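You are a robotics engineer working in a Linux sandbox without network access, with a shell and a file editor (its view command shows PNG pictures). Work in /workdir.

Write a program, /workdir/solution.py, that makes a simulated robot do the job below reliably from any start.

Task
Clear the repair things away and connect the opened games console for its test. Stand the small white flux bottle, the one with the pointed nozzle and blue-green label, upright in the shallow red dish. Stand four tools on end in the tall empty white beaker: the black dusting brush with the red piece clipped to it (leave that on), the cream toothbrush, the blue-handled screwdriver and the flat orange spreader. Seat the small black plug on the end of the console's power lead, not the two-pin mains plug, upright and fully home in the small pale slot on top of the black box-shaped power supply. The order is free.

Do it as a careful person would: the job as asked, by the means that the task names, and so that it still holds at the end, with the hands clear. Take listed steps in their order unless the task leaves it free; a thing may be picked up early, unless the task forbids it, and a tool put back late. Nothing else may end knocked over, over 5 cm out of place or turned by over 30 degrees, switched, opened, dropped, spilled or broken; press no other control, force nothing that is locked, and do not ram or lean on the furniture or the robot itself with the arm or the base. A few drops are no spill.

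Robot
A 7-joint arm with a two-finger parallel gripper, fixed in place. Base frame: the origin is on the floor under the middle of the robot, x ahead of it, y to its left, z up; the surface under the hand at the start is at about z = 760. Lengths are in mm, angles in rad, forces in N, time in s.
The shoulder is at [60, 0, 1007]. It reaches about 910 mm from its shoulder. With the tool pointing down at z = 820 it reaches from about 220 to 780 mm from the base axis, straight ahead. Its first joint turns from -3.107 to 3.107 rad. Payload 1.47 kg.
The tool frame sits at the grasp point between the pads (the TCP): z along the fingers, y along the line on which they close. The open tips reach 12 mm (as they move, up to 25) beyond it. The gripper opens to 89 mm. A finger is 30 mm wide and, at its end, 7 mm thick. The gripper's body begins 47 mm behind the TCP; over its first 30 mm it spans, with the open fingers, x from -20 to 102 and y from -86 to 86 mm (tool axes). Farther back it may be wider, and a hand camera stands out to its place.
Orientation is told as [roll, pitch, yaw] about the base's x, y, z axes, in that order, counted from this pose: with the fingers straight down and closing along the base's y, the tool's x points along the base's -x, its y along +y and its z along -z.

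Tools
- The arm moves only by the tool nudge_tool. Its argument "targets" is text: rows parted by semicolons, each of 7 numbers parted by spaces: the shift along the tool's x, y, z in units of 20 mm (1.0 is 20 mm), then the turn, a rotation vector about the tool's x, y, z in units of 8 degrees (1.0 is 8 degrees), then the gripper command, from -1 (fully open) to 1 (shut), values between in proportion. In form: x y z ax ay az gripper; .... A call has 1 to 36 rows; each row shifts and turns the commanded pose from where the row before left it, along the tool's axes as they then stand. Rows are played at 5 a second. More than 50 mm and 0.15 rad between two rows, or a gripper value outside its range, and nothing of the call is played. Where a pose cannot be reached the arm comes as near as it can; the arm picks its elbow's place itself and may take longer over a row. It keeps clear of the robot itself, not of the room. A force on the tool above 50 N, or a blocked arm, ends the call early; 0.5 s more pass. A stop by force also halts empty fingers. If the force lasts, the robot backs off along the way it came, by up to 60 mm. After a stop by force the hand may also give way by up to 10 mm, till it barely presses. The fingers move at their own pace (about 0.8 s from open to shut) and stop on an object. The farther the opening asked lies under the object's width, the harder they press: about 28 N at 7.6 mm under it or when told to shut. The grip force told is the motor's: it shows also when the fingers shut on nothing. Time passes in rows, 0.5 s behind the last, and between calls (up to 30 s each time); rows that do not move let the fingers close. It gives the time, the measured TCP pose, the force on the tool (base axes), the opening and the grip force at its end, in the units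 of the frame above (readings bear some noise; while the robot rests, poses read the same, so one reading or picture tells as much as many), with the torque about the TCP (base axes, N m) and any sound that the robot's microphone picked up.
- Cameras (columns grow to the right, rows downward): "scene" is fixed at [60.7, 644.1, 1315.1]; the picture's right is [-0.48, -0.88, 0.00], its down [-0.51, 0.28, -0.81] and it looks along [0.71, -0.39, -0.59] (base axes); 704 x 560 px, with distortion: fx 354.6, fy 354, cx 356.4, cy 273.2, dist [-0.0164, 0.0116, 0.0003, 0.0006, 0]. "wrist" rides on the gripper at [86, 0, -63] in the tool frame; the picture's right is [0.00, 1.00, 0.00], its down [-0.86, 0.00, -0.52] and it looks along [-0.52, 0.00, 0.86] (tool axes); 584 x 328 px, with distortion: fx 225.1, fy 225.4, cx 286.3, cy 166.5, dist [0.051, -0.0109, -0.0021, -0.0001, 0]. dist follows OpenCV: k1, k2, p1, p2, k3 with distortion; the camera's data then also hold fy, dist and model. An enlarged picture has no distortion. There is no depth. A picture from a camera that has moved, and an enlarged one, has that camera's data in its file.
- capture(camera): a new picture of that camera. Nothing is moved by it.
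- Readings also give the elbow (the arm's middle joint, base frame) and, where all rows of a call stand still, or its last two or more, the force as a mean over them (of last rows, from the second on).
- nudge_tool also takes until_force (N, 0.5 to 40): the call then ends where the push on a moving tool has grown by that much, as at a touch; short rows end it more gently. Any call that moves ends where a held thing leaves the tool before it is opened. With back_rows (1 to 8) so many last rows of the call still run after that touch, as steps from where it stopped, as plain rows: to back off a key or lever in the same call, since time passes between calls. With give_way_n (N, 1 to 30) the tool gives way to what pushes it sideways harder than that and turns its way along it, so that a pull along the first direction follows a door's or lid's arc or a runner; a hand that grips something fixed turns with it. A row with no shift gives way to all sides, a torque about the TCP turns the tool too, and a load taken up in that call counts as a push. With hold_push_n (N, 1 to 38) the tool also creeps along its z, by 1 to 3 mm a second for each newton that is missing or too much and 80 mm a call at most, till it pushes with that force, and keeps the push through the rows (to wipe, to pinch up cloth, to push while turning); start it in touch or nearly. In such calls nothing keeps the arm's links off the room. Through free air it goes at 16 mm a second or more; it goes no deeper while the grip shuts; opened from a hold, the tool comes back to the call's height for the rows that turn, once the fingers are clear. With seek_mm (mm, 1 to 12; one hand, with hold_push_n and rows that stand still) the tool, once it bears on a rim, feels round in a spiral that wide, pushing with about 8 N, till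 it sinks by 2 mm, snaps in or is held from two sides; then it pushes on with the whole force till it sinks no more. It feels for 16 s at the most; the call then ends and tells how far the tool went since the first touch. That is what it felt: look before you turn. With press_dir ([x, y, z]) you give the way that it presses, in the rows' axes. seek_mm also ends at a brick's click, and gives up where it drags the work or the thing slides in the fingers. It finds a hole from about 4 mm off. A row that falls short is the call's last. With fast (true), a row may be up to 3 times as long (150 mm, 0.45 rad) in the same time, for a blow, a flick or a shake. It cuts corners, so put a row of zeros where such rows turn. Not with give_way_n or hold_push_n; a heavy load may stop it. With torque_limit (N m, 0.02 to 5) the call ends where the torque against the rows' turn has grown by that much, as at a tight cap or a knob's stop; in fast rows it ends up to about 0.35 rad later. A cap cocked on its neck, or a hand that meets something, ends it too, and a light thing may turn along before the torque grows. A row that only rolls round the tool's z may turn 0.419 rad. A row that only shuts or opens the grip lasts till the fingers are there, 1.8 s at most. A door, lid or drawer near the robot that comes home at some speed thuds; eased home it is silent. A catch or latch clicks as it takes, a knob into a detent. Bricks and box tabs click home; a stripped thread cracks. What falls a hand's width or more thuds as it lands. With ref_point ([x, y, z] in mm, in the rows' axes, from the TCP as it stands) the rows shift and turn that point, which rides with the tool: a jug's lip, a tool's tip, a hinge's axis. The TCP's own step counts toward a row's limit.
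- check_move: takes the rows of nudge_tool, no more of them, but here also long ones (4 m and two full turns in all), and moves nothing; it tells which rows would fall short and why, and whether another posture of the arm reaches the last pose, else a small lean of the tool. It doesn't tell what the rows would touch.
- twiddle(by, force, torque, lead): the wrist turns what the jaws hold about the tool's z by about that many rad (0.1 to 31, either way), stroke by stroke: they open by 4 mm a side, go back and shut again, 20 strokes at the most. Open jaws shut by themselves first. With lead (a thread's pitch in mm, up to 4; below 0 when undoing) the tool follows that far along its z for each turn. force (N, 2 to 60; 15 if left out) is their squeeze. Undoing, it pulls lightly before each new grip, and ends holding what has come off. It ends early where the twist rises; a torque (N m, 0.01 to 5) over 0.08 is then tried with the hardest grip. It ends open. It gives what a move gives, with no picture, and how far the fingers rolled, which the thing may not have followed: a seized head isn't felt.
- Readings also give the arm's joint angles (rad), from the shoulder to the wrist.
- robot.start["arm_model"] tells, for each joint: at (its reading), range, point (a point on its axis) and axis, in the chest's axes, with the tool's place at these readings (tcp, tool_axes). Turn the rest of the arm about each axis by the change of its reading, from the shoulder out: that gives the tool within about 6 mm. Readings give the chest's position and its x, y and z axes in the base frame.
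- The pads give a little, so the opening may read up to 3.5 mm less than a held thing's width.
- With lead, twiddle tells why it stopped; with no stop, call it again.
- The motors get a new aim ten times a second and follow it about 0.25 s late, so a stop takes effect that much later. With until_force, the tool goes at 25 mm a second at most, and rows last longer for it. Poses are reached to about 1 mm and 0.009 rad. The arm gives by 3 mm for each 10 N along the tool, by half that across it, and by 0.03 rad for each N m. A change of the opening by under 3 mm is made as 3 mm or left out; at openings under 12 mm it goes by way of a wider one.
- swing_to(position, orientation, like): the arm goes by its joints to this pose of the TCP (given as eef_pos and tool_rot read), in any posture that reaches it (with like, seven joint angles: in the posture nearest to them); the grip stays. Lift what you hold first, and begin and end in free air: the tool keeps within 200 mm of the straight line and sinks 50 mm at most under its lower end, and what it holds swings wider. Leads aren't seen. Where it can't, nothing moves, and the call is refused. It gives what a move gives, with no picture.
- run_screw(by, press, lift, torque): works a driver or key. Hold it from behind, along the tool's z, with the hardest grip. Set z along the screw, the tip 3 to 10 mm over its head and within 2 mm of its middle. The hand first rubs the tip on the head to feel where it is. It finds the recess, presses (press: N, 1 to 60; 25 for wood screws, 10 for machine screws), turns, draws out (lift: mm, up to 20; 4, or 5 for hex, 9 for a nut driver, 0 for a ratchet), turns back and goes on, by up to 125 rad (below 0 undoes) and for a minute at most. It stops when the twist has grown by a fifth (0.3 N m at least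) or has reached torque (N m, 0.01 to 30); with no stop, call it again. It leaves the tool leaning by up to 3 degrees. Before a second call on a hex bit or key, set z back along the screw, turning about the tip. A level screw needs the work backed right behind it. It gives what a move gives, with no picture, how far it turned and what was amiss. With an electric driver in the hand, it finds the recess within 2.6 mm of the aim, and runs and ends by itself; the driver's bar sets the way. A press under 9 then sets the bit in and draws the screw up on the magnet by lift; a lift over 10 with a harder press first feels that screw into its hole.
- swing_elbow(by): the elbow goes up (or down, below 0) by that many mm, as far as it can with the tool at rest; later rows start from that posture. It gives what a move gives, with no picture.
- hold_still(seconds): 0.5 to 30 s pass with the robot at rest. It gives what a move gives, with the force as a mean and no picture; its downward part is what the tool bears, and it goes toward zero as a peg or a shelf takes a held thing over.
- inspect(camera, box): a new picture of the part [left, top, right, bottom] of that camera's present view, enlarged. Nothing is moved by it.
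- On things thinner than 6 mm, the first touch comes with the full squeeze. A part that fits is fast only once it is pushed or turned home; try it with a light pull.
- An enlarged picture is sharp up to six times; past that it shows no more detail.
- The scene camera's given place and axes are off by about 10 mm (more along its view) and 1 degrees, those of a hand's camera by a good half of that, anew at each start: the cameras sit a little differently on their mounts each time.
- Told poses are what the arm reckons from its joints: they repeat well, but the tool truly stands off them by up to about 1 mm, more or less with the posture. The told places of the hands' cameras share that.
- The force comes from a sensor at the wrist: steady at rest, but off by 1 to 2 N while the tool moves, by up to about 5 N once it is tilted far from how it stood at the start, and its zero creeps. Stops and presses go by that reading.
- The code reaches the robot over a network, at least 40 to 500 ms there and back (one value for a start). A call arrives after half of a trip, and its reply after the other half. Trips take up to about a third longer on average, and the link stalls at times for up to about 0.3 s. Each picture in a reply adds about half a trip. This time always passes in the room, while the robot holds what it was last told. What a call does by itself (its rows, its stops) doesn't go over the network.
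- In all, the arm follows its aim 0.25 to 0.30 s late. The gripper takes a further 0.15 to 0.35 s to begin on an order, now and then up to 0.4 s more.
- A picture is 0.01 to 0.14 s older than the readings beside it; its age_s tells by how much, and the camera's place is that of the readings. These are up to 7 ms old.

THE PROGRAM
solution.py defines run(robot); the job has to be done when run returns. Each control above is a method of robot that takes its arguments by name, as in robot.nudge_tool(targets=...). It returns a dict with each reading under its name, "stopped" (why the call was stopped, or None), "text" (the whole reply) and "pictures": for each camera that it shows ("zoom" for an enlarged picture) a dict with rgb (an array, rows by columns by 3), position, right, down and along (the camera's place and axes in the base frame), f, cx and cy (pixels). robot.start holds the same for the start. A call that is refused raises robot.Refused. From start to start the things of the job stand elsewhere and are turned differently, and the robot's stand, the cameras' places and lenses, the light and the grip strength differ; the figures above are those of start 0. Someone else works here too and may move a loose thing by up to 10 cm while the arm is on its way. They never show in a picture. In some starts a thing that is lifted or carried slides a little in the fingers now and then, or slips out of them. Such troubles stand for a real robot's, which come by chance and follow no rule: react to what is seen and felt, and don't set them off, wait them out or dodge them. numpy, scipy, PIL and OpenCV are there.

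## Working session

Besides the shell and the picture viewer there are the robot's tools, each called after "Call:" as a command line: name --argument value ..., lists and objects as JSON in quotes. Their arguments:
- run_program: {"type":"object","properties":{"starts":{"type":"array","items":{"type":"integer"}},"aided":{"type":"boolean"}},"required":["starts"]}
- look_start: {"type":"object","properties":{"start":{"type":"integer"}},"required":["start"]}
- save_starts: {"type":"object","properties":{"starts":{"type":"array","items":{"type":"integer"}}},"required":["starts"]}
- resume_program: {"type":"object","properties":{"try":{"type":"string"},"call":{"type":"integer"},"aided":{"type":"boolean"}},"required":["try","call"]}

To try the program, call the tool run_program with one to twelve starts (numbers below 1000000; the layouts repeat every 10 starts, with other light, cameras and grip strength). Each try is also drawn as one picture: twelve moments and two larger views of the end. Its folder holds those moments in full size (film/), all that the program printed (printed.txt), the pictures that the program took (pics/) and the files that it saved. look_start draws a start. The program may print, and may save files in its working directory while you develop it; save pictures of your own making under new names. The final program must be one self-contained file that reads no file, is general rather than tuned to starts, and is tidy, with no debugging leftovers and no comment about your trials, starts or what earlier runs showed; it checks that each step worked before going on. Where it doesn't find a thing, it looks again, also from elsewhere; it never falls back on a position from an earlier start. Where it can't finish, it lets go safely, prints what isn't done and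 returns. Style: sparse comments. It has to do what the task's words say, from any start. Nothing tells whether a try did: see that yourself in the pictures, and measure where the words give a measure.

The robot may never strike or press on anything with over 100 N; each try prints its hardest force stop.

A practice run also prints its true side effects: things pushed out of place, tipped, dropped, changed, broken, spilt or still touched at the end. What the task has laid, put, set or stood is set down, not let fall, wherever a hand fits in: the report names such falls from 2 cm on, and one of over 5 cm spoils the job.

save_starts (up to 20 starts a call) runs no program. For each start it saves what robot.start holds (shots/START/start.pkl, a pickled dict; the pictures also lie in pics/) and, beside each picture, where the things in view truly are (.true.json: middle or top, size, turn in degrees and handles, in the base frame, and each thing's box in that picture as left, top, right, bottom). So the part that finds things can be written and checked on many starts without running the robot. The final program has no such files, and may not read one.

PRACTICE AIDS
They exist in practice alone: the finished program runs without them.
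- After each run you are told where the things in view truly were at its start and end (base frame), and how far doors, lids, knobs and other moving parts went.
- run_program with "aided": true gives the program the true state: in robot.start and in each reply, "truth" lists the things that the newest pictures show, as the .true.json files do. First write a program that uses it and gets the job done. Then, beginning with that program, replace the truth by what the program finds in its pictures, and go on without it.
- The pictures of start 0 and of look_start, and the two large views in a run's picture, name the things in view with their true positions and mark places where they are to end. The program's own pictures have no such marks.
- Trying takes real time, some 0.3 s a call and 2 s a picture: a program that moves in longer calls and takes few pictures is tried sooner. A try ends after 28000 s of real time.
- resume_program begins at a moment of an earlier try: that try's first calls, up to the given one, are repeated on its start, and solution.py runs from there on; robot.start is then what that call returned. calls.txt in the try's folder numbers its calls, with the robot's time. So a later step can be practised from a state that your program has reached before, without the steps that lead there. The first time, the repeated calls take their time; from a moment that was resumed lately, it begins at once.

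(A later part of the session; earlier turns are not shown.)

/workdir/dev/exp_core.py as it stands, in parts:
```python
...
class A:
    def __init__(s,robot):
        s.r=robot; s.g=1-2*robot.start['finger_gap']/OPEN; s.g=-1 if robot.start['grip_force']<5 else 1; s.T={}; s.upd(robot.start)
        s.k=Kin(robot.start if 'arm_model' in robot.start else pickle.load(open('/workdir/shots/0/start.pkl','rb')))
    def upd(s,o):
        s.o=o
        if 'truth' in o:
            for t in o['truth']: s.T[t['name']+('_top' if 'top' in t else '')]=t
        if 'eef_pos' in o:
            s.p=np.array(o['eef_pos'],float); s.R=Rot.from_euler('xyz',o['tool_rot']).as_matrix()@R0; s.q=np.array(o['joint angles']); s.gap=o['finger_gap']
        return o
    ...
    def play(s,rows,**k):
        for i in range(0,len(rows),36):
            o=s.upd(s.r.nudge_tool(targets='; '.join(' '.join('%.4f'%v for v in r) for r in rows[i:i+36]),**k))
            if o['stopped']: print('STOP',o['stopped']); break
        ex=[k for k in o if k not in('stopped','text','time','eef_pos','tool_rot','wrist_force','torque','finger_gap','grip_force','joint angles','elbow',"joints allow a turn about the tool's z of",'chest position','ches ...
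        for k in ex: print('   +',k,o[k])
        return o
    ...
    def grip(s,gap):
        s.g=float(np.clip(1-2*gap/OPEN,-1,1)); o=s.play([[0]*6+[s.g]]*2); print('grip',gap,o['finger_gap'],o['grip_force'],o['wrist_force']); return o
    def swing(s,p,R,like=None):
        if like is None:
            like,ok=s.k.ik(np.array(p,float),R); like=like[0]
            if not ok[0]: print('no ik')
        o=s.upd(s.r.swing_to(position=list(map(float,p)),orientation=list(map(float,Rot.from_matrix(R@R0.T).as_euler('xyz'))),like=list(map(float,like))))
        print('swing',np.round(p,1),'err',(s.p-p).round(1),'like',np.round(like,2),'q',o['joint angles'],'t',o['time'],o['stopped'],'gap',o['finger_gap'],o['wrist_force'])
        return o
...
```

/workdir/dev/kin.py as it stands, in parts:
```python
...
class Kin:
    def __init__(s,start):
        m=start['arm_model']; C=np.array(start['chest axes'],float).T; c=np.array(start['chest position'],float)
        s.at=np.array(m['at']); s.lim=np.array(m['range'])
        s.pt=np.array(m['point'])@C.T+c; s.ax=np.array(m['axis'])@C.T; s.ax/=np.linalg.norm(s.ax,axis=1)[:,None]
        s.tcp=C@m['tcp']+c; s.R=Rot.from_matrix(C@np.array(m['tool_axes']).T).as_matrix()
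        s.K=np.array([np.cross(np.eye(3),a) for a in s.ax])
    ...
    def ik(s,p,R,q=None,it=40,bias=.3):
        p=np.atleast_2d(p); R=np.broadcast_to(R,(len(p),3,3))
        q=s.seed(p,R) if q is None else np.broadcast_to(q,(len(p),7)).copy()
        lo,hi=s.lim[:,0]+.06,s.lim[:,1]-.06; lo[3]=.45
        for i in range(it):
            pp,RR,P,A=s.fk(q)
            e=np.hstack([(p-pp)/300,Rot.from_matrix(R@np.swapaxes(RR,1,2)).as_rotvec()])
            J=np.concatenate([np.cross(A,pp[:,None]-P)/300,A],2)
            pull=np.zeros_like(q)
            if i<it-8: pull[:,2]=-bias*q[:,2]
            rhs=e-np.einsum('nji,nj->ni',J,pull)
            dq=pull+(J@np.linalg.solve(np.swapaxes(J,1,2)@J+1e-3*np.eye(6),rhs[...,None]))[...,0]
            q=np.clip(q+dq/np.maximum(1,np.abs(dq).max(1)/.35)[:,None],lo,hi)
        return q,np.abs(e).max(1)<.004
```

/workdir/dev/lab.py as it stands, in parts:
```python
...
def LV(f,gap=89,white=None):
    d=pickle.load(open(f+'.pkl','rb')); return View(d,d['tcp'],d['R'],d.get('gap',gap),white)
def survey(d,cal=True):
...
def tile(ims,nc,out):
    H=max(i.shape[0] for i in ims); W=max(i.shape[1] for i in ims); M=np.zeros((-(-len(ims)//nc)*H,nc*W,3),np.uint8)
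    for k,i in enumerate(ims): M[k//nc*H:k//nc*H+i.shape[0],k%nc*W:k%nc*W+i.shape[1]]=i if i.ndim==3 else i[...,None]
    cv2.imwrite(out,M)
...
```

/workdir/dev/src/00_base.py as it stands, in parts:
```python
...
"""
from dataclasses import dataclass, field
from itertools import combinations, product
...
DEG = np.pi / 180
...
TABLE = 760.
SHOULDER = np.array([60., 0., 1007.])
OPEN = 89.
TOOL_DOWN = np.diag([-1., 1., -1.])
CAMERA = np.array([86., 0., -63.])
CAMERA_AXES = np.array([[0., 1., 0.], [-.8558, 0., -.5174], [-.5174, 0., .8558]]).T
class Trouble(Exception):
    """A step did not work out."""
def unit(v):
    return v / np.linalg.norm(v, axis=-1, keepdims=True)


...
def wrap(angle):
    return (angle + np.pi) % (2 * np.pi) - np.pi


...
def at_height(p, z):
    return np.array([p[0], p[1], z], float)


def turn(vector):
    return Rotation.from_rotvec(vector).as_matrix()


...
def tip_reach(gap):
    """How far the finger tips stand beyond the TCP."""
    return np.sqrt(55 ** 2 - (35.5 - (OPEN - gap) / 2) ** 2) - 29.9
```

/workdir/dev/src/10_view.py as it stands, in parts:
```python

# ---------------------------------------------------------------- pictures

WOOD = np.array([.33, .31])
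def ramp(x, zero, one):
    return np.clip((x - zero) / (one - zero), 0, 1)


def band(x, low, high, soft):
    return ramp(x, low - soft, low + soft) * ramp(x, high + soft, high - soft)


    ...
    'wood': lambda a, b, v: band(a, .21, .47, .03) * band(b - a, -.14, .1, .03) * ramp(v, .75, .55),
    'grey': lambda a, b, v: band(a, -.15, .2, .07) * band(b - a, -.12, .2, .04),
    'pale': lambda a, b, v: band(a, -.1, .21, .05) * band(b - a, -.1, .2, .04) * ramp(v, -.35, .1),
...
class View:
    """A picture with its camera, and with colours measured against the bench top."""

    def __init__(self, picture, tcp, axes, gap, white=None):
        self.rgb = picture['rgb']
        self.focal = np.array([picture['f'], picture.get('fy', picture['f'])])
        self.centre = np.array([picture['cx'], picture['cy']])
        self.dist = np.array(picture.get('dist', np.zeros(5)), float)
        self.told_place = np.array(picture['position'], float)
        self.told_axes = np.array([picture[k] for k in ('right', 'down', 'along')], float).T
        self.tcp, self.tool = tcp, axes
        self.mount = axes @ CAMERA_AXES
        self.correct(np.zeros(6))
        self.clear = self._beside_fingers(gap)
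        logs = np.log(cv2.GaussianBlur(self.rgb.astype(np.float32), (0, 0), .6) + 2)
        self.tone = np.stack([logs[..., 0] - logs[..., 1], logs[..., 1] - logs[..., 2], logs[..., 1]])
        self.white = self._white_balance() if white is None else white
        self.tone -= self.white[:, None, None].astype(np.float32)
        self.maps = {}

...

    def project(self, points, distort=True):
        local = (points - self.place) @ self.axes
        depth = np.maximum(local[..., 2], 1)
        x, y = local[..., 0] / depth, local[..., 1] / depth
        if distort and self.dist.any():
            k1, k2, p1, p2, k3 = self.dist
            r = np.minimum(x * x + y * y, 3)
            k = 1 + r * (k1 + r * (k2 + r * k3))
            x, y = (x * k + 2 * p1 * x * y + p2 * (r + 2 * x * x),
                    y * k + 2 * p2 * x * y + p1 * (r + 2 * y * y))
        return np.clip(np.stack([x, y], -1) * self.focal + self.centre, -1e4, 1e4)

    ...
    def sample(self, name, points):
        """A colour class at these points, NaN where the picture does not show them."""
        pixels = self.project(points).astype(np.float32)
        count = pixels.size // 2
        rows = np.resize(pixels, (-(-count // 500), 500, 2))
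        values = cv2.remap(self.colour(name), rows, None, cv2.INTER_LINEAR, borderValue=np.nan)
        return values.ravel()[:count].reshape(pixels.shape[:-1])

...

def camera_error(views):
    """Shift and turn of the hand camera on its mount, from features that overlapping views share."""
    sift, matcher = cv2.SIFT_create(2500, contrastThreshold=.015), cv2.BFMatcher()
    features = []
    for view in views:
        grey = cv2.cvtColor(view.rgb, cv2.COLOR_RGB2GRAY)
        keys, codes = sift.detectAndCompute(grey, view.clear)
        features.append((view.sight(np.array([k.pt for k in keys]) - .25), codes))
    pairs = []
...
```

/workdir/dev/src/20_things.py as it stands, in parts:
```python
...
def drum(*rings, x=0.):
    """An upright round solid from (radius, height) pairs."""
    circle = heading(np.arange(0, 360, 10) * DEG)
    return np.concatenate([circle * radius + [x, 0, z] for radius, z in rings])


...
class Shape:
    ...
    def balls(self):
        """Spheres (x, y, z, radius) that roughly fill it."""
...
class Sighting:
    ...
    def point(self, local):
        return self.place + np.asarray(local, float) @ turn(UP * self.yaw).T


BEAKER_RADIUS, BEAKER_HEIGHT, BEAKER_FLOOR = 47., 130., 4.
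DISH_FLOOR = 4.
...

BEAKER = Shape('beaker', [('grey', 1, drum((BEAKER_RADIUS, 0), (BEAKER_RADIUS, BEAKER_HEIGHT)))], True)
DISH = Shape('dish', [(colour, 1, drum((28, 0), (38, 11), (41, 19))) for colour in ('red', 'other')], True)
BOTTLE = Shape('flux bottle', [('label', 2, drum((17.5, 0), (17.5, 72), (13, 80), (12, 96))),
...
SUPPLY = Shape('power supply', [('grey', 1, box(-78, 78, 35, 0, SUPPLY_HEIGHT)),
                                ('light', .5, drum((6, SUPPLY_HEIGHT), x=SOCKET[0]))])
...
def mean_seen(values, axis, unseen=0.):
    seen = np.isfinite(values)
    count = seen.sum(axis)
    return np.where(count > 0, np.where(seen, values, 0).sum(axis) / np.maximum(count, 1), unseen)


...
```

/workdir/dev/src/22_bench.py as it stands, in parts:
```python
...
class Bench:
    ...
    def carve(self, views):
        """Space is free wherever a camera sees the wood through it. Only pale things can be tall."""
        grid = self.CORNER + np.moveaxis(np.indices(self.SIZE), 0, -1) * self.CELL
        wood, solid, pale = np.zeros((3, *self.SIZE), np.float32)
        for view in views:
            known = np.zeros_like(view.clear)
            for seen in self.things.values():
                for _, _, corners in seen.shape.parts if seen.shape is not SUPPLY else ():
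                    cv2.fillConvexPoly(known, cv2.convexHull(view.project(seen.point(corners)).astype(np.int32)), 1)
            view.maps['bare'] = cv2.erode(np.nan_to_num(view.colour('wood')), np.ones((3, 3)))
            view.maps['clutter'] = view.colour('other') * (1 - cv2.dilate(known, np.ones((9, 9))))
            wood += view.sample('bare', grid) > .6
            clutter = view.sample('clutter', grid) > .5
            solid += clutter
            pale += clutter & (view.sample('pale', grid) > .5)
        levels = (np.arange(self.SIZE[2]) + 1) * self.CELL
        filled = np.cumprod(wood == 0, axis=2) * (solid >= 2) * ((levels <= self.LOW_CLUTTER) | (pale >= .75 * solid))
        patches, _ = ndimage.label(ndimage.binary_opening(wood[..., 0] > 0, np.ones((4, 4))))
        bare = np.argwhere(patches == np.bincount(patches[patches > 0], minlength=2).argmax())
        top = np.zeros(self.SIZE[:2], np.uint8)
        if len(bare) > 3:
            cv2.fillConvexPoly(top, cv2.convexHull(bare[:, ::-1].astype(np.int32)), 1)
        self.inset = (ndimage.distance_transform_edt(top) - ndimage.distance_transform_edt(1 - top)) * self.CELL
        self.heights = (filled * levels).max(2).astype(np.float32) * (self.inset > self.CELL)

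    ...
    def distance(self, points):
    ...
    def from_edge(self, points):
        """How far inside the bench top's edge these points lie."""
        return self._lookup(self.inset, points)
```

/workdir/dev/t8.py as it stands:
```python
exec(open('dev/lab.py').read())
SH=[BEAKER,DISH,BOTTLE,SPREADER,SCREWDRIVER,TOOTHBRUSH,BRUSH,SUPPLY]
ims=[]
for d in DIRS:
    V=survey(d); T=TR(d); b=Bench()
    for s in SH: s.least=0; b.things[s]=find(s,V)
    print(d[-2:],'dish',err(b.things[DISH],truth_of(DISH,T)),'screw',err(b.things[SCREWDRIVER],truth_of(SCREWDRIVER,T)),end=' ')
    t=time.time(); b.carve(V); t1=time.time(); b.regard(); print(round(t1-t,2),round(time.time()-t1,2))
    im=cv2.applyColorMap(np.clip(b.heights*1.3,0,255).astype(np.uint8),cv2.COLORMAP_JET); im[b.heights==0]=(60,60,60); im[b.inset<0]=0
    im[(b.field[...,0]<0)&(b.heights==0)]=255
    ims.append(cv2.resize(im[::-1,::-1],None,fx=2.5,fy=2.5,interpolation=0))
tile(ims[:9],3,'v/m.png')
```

```bash
cd /workdir; python3 - <<'E'
s=open('dev/src/20_things.py').read()
s=s.replace("[(colour, 1, drum((28, 0), (38, 11), (41, 19))) for colour in ('red', 'other')], True)","[('red', 1, drum((31, 0), (40, 11), (43, 19)))], True)")
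s=s.replace("drum((BEAKER_RADIUS, 0), (BEAKER_RADIUS, BEAKER_HEIGHT))","drum((43, 0), (BEAKER_RADIUS, BEAKER_HEIGHT))").replace("= 47., 130., 4.","= 47.5, 130., 4.")
open('dev/src/20_things.py','w').write(s)
s=open('dev/src/22_bench.py').read()
s=s.replace("""        patches, _ = ndimage.label(ndimage.binary_opening(wood[..., 0] > 0, np.ones((4, 4))))
        bare = np.argwhere(patches == np.bincount(patches[patches > 0], minlength=2).argmax())
""","""        even = mean_seen(np.array([view.sample('bench', grid[:, :, 0]) for view in views]), 0) > .45
        patches, _ = ndimage.label(ndimage.binary_opening(even, np.ones((4, 4))))
        bare = np.argwhere((patches > 0) & (np.bincount(patches.ravel())[patches] > 120))
""")
open('dev/src/22_bench.py','w').write(s)
s=open('dev/src/10_view.py').read()
s=s.replace("""    'grey': lambda""","""    'bench': lambda a, b, v: band(a, .25, .43, .03) * band(b - a, -.1, .04, .03),
    'grey': lambda""",1)
a=s.index("    def __init__(self, picture"); b=s.index("    def project(")
s=s[:a]+'''    def __init__(self, picture, tcp, axes, hidden, white=None):
        self.rgb = picture['rgb']
        self.focal = np.array([picture['f'], picture.get('fy', picture['f'])])
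        self.centre = np.array([picture['cx'], picture['cy']])
        self.dist = np.array(picture.get('dist', np.zeros(5)), float)
        self.told_place = np.array(picture['position'], float)
        self.told_axes = np.array([picture[k] for k in ('right', 'down', 'along')], float).T
        self.tcp, self.tool = tcp, axes
        self.mount = axes @ CAMERA_AXES
        self.correct(np.zeros(6))
        self.clear = np.ones(self.rgb.shape[:2], np.uint8)
        self.maps = {}
        logs = np.log(cv2.GaussianBlur(self.rgb.astype(np.float32), (0, 0), .6) + 2)
        self.tone = np.stack([logs[..., 0] - logs[..., 1], logs[..., 1] - logs[..., 2], logs[..., 1]])
        self.white = self._white_balance(white)
        self.tone -= self.white[:, None, None].astype(np.float32)

    def correct(self, error):
        self.place = self.told_place + self.mount @ error[:3]
        self.axes = turn(self.mount @ error[3:]) @ self.told_axes

    def cover(self, solids):
        """A mask of the picture that is 1 on these convex solids."""
        mask = np.zeros_like(self.clear)
        for corners in solids:
            cv2.fillConvexPoly(mask, cv2.convexHull(np.round(self.project(corners)).astype(np.int32)), 1)
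        return mask

    def hide(self, solids):
        """Leave out what rides with the tool, given in its axes."""
        self.clear &= 1 - self.cover([self.tcp + corners @ self.tool.T for corners in solids])
        self.maps = {}

    def _white_balance(self, known):
        tone = self.tone[:, ::3, ::3].reshape(3, -1)
        chroma = WOOD if known is None else WOOD + known[:2]
        for radius in (.14, .1, .06, .06) if known is None else (.06,):
            near = np.hypot(tone[0] - chroma[0], tone[1] - chroma[1]) < radius
            if near.mean() < .08:
                return np.array([0, 0, np.median(tone[2])]) if known is None else known
            chroma = np.median(tone[:2, near], axis=1)
        return np.append(chroma - WOOD if known is None else known[:2], np.median(tone[2, near]))

'''+s[b:]
s=s.replace("def __init__(self, picture, tcp, axes, hidden, white=None)","def __init__(self, picture, tcp, axes, white=None)")
s=s.replace("def camera_error(views):",'''def finger_solids(gap, margin=3.):
    tip = tip_reach(gap) + margin
    section = ((-margin, tip), (9 + margin, tip), (-margin, -42), (26 + margin, -32))
    return [np.array([(x, side * (gap / 2 + y), z) for x in (-15 - margin, 15 + margin) for y, z in section])
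            for side in (-1, 1)]


def camera_error(views):''')
open('dev/src/10_view.py','w').write(s)
s=open('dev/src/22_bench.py').read()
s=s.replace("""            known = np.zeros_like(view.clear)
            for seen in self.things.values():
                for _, _, corners in seen.shape.parts if seen.shape is not SUPPLY else ():
                    cv2.fillConvexPoly(known, cv2.convexHull(view.project(seen.point(corners)).astype(np.int32)), 1)
""","""            known = view.cover([seen.point(corners) for seen in self.things.values()
                                for _, _, corners in seen.shape.parts])
""")
open('dev/src/22_bench.py','w').write(s)
s=open('dev/lab.py').read()
s=s.replace("return View(d,d['tcp'],d['R'],d.get('gap',gap),white)","v=View(d,d['tcp'],d['R'],white); v.hide(finger_solids(d.get('gap',gap))); return v")
open('dev/lab.py','w').write(s)
E
cat > dev/src/24_arm.py <<'E'


# ---------------------------------------------------------------- arm

class Chain:
    """Kinematics of the arm for many postures at once, from the model that the robot tells."""

    def __init__(self, start):
        model, chest = start['arm_model'], np.array(start['chest axes'], float)
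        self.at = np.array(model['at'])
        self.low, self.high = np.array(model['range']).T + [[.07], [-.07]]
        self.low[3] = .45
        self.points = np.array(model['point']) @ chest + start['chest position']
        self.axes = unit(np.array(model['axis']) @ chest)
        self.tcp = np.array(model['tcp']) @ chest + start['chest position']
        self.tool = Rotation.from_matrix((np.array(model['tool_axes']) @ chest).T).as_matrix()

    def forward(self, q):
        """TCP, tool axes, and a point on each joint's axis with its direction."""
        q = np.atleast_2d(q) - self.at
        rot, shift = np.tile(np.eye(3), (len(q), 1, 1)), np.zeros((len(q), 3))
        points, axes = np.empty((2, len(q), 7, 3))
        for j in range(7):
            points[:, j], axes[:, j] = rot @ self.points[j] + shift, rot @ self.axes[j]
            cross, angle = np.cross(np.eye(3), self.axes[j]), q[:, j, None, None]
            rot = rot @ (np.eye(3) + np.sin(angle) * cross + (1 - np.cos(angle)) * (cross @ cross))
            shift = points[:, j] - rot @ self.points[j]
        return rot @ self.tcp + shift, rot @ self.tool, points, axes

    def seed(self, p, axes, flipped):
        """Rough elbow-up postures, with the wrist bent one way or the other."""
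        wrist = p - 247 * axes[:, :, 2] - SHOULDER
        radius = np.hypot(wrist[:, 0], wrist[:, 1])
        q = np.zeros((len(p), 7))
        q[:, 0] = np.arctan2(wrist[:, 1], wrist[:, 0])
        q[:, 1] = np.interp(radius, [150, 400, 600, 720], [-.6, .1, .7, 1.2]) - wrist[:, 2] / 900
        q[:, 3] = np.interp(radius, [150, 400, 600, 720], [2.6, 1.8, 1.2, .6])
        q[:, 5] = np.pi / 2
        _, tool, _, joint_axes = self.forward(q)
        across, forearm, fingers = tool[:, :, 2], joint_axes[:, 4], axes[:, :, 2]
        q[:, 4] = np.arctan2((np.cross(across, fingers) * forearm).sum(1), (across * fingers).sum(1))
        q[:, 5] = np.arccos(np.clip((forearm * fingers).sum(1), -1, 1))
        if flipped:
            q[:, 4], q[:, 5] = wrap(q[:, 4] + np.pi), -q[:, 5]
        rest = self.forward(q)[1].transpose(0, 2, 1) @ axes
        q[:, 6] = np.arctan2(rest[:, 1, 0] - rest[:, 0, 1], rest[:, 0, 0] + rest[:, 1, 1])
        return np.clip(q, self.low, self.high)

    def solve(self, p, axes, q, rounds=28):
        """Postures near q for these poses, as near as they can be reached, and whether they are."""
        for i in range(rounds):
            tcp, tool, points, joint_axes = self.forward(q)
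            twist = Rotation.from_matrix(axes @ tool.transpose(0, 2, 1)).as_rotvec()
            error = np.hstack([(p - tcp) / 300, twist])
            jacobian = np.concatenate([np.cross(joint_axes, tcp[:, None] - points) / 300, joint_axes], 2)
            pull = -q * [0, 0, .3, 0, 0, 0, 0] * (i < rounds - 8)
            left = error - np.einsum('nji,nj->ni', jacobian, pull)
            damping = (5e-4 + .1 * (error ** 2).sum(1))[:, None, None] * np.eye(6)
            weights = np.linalg.solve(jacobian.transpose(0, 2, 1) @ jacobian + damping, left[..., None])
            step = pull + (jacobian @ weights)[..., 0]
            q = np.clip(q + step / np.maximum(1, np.abs(step).max(1) / .35)[:, None], self.low, self.high)
        return q, np.abs(error).max(1) < .004


HAND_BALLS = np.array([(0, -25, -72, 27), (0, 25, -72, 27), (0, -20, -115, 36), (0, 20, -115, 36),
                       (0, 0, -160, 48), (0, 0, -205, 48), (0, 0, -247, 50), (-50, 0, -105, 27),
                       (86, -9, -63, 24), (86, 9, -63, 24), (58, 0, -100, 20)], float)


def finger_balls(gap):
    tip = tip_reach(gap)
    profile = ((11, 3.5, tip - 4, 4), (9, 5, tip - 13, 6), (7, 8, tip - 24, 8), (4, 12, tip - 42, 12), (0, 22, -45, 19))
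    return np.array([(front * x, side * (gap / 2 + y), z, radius)
                     for x, y, z, radius in profile for front in (-1, 1) for side in (-1, 1)])


def to_segment(points, a, b):
    share = np.clip(((points - a) * (b - a)).sum(-1) / ((b - a) ** 2).sum(-1), 0, 1)
    return np.linalg.norm(points - a - share[..., None] * (b - a), axis=-1)


@dataclass(eq=False)
class Option:
    """A pose to go to in a straight line from `p + hover`."""
    p: np.ndarray
    axes: np.ndarray
    hover: np.ndarray
    cost: float = 0.
    note: object = None
    posture: np.ndarray = None


class Arm:
    def __init__(self, robot, bench):
        self.robot, self.bench = robot, bench
        self.chain = Chain(robot.start)
        self.lens = robot.start['pictures']['wrist']
        self.other_camera = np.array(robot.start['pictures']['scene']['position'], float)
        self.mount_error, self.white = np.zeros(6), None
        self.opening = OPEN
        self.load = None
        self._read(robot.start)

    def _read(self, reply):
        if 'eef_pos' in reply:
            self.p = np.array(reply['eef_pos'], float)
            self.axes = Rotation.from_euler('xyz', reply['tool_rot']).as_matrix() @ TOOL_DOWN
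            self.q = np.array(reply['joint angles'], float)
            self.gap = reply['finger_gap']
            self.force = np.array(reply['wrist_force'], float)

    def call(self, control, **arguments):
        try:
            reply = getattr(self.robot, control)(**arguments)
        except self.robot.Refused as refusal:
            raise Trouble(f'the robot refused {control}: {refusal}') from None
        self._read(reply)
        if self.load is not None and self.gap < self.load.grip.width / 3:
            lost, self.load = self.load, None
            raise Trouble(f'the {lost.shape.name} slipped out of the fingers')
        return reply

    def _targets(self, rows):
        command = np.clip(1 - 2 * self.opening / OPEN, -1, 1)
        return '; '.join(' '.join(f'{value:.4f}' for value in (*row, command)) for row in rows)

    def _line(self, p, axes, step):
        twist = Rotation.from_matrix(self.axes.T @ axes).as_rotvec()
        count = np.ceil(max(np.linalg.norm(p - self.p) / step, np.linalg.norm(twist) / .14))
        count = int(np.clip(count, 1, 36))
        return self._targets([(*((p - self.p) @ self.axes @ turn(twist * i / count) / count / 20),
                               *(twist / count / (8 * DEG))) for i in range(count)])

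    def can_move(self, p, axes):
        return not self.call('check_move', targets=self._line(p, axes, 25)).get('would fall short')

    def move(self, p, axes=None, step=25., force=None):
        """Go in a straight line, with `force` only as far as a touch."""
        guard = {} if force is None else {'until_force': force}
        reply = self.call('nudge_tool', targets=self._line(p, self.axes if axes is None else axes, step), **guard)
        if reply['stopped'] and force is None:
            raise Trouble(f'a move was stopped: {reply["stopped"]}')
        return reply

    def set_fingers(self, opening):
        self.opening = opening
        self.call('nudge_tool', targets=self._targets(np.zeros((2, 6))))

    def swing(self, q):
        p, axes = (value[0] for value in self.chain.forward(q)[:2])
        angles = Rotation.from_matrix(axes @ TOOL_DOWN).as_euler('xyz')
        reply = self.call('swing_to', position=p.tolist(), orientation=angles.tolist(), like=q.tolist())
        if reply['stopped']:
            raise Trouble(f'a swing was stopped: {reply["stopped"]}')

    def look(self, at=None, span=None):
        """A picture from the hand, enlarged to `span` mm around a place if one is given."""
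        if at is None:
            picture = self.call('capture', camera='wrist')['pictures']['wrist']
        else:
            local = (at - self.p - self.axes @ CAMERA) @ self.axes @ CAMERA_AXES - self.mount_error[:3]
            size = np.array(self.lens['rgb'].shape[1::-1])
            half = size / 2 * np.clip(span / local[2] * self.lens['f'] / size[1], 1 / 6, 1)
            middle = local[:2] / local[2] * self.lens['f'] + [self.lens['cx'], self.lens['cy']]
            middle = np.clip(middle, half, size - half)
            frame = [int(value) for value in (*(middle - half), *(middle + half))]
            picture = self.call('inspect', camera='wrist', box=frame)['pictures']['zoom']
        view = View(picture, self.p, self.axes, self.white)
        view.correct(self.mount_error)
        view.hide(finger_solids(self.gap, 4 if self.white is None else 1.5))
        return view

    def room(self, q, gap, load=None):
        """Least distance of the arm from anything. The fingers need less of it, so theirs counts threefold."""
        p, axes, joints, joint_axes = self.chain.forward(q)

        def placed(balls):
            return p[:, None] + balls[:, :3] @ axes.transpose(0, 2, 1), balls[:, 3]

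        def beside(centres, radii):
            return np.minimum(self.bench.distance(centres), centres[..., 2] - TABLE) - radii

        fine, fine_radii = placed(finger_balls(gap) if load is None else np.vstack([finger_balls(gap), load]))
        body, body_radii = placed(HAND_BALLS)
        forearm = joints[:, 4, None] - joint_axes[:, 4, None] * np.array([0., 60, 130, 200, 270, 340])[:, None]
        near_robot = np.concatenate([body, fine], 1)
        own = np.minimum(to_segment(near_robot, at_height(SHOULDER, TABLE - 50), SHOULDER),
                         to_segment(near_robot, SHOULDER, joints[:, 3, None])) - 85
        return np.hstack([3 * (self.bench.distance(fine) - fine_radii), beside(body, body_radii),
                          beside(forearm, np.array([70, 75, 60, 55, 55, 60])),
                          own - np.append(body_radii, fine_radii)]).min(1)

    def rank(self, options, gap, load=None):
        """The options that can be reached, with the cost of tight room and awkward postures added; best first."""
        ranked = []
        if options:
            p, axes, hover = (np.array([getattr(o, name) for o in options]) for name in ('p', 'axes', 'hover'))
            for flipped in (False, True):
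                end, reached = self.chain.solve(p, axes, self.chain.seed(p, axes, flipped))
                start, above = self.chain.solve(p + hover, axes, end, 16)
                keep = np.flatnonzero(reached & above & (np.abs(end - start).max(1) < 1.1))
                if not len(keep):
                    continue
                path = np.linspace(start[keep], end[keep], 5)
                room = self.room(path.reshape(-1, 7), gap, load).reshape(5, -1).min(0)
                slack = np.minimum(path - self.chain.low, self.chain.high - path).min((0, 2))
                costs = (ramp(room, 24, -76) * 9) ** 2 + 1.5 * ramp(slack, .25, 0) + ramp(path[..., 1].min(0), -.8, -1.2)
                costs += ramp(np.abs(end - start)[keep].max(1), .5, 1.1) + 1.5 * ramp(np.abs(end[keep, 4]), 1.9, 3)
                costs += .08 * np.abs(start[keep] - self.q).max(1)
                ranked += [replace(options[i], cost=options[i].cost + cost, posture=start[i])
                           for i, cost in zip(keep, costs)]
        return sorted(ranked, key=lambda option: option.cost)

    def _route(self, goal, lift, straight):
        """Postures from here to the goal: up, across and down again."""
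        (here, there), _, _, _ = self.chain.forward(np.array([self.q, goal]))
        count = int(np.ceil(max(np.abs(goal - self.q)[:6].max() / .8, abs(goal[6] - self.q[6]) / 1.6, .1)))
        q = np.linspace(self.q, goal, count + 1)
        p, axes, _, _ = self.chain.forward(q)
        line = np.linspace(here, there, count + 1)
        p = line if straight else np.column_stack([p[:, :2], line[:, 2]])
        if lift is not None:
            p[:, 2] = max(here[2], there[2]) + lift
        stops = [self.q]
        for stop in [*self.chain.solve(p, axes, q, 8)[0], goal]:
            if np.abs(stop - stops[-1]).max() > .03:
                stops.append(stop)
        return np.array(stops if len(stops) > 1 else [self.q, goal])

    def travel(self, goal):
        """Swing to a posture by the lowest route that has room, keeping a load over the bench."""
        load = None if self.load is None else self.load.balls()
        best = None
        for lift, straight in product((None, 0, 50, 100, 160), (True, False)):
            stops = self._route(goal, lift, straight)
            path = np.vstack([np.linspace(a, b, 14) for a, b in zip(stops, stops[1:])])
            room = self.room(path, self.gap, load)
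            p, axes, _, _ = self.chain.forward(path)
            from_ends = np.minimum(*(np.linalg.norm(p - p[i], axis=1) / 3 + room[i] for i in (0, -1)))
            cost = np.maximum(np.minimum(from_ends, 45) - 5 - room, 0).max() + len(stops) + (lift or 0) / 25
            if load is not None:
                cost += np.maximum(50 - self.bench.from_edge(p + axes @ load[:, :3].mean(0)), 0).max() / 8
            if best is None or cost < best[0]:
                best = cost, stops
        for stop in best[1][1:]:
            self.swing(stop)

    def approach(self, ranked, limit=12.):
        """Go to the hover pose of the best option from which the robot can go on."""
        failed = []
        for option in ranked:
            if option.cost > limit or len(failed) > 3:
                break
            if any(np.abs(option.posture - posture).max() < .3 for posture in failed):
                continue
            try:
                self.travel(option.posture)
                if not option.hover.any() or self.can_move(option.p, option.axes):
                    return option
            except Trouble as trouble:
                if 'refused' not in str(trouble):
                    raise
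            failed.append(option.posture)
        raise Trouble('no clear way there')
E
sed -i 's/from dataclasses import dataclass, field/from dataclasses import dataclass, replace/' dev/src/00_base.py; python3 dev/t8.py | cut -c1-60; grep -n "would fall" -r runs/013_start1/printed.txt | cut -c1-120
```

```text
t1 dish   0.3  -1.2    0 0.88 screw  -3.5   2.0   -0 0.88 0.
20 dish  -1.1   1.5    0 0.79 screw  -3.4   0.9   -0 0.86 0.
22 dish  -3.2   1.0    0 0.77 screw  -0.7   1.1    1 0.91 0.
23 dish  -1.2   0.2    0 0.70 screw  -1.1   0.6   -0 0.91 0.
24 dish  -0.8   0.5    0 0.68 screw  -2.7   1.4    0 0.64 0.
25 dish  -0.7   1.5    0 0.69 screw  -1.5  -1.0   -0 0.80 1.
26 dish  -0.7   0.0    0 0.75 screw  -3.5   0.6    1 0.68 0.
27 dish  -0.5   0.7    0 0.72 screw  -3.8  -0.1   -1 0.90 0.
28 dish   0.3   2.0    0 0.71 screw  -1.3   1.0    1 0.86 0.
29 dish  -2.0  -1.0    0 0.69 screw  -3.1   0.4    0 0.63 0.
5:250 would fall short: row 6, 7 (row 6: the arm is stretched; short by 35.0 mm and 0.0 rad; no clear posture reaches th
6:150 would fall short: row 5, 6, 7 (row 5: the arm is stretched; short by 34.0 mm and 0.0 rad; no clear posture reaches
7:0 would fall short: row 5, 6, 7, 8, 9 (row 5: the arm is stretched; short by 40.0 mm and 0.0 rad; no clear posture rea
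```

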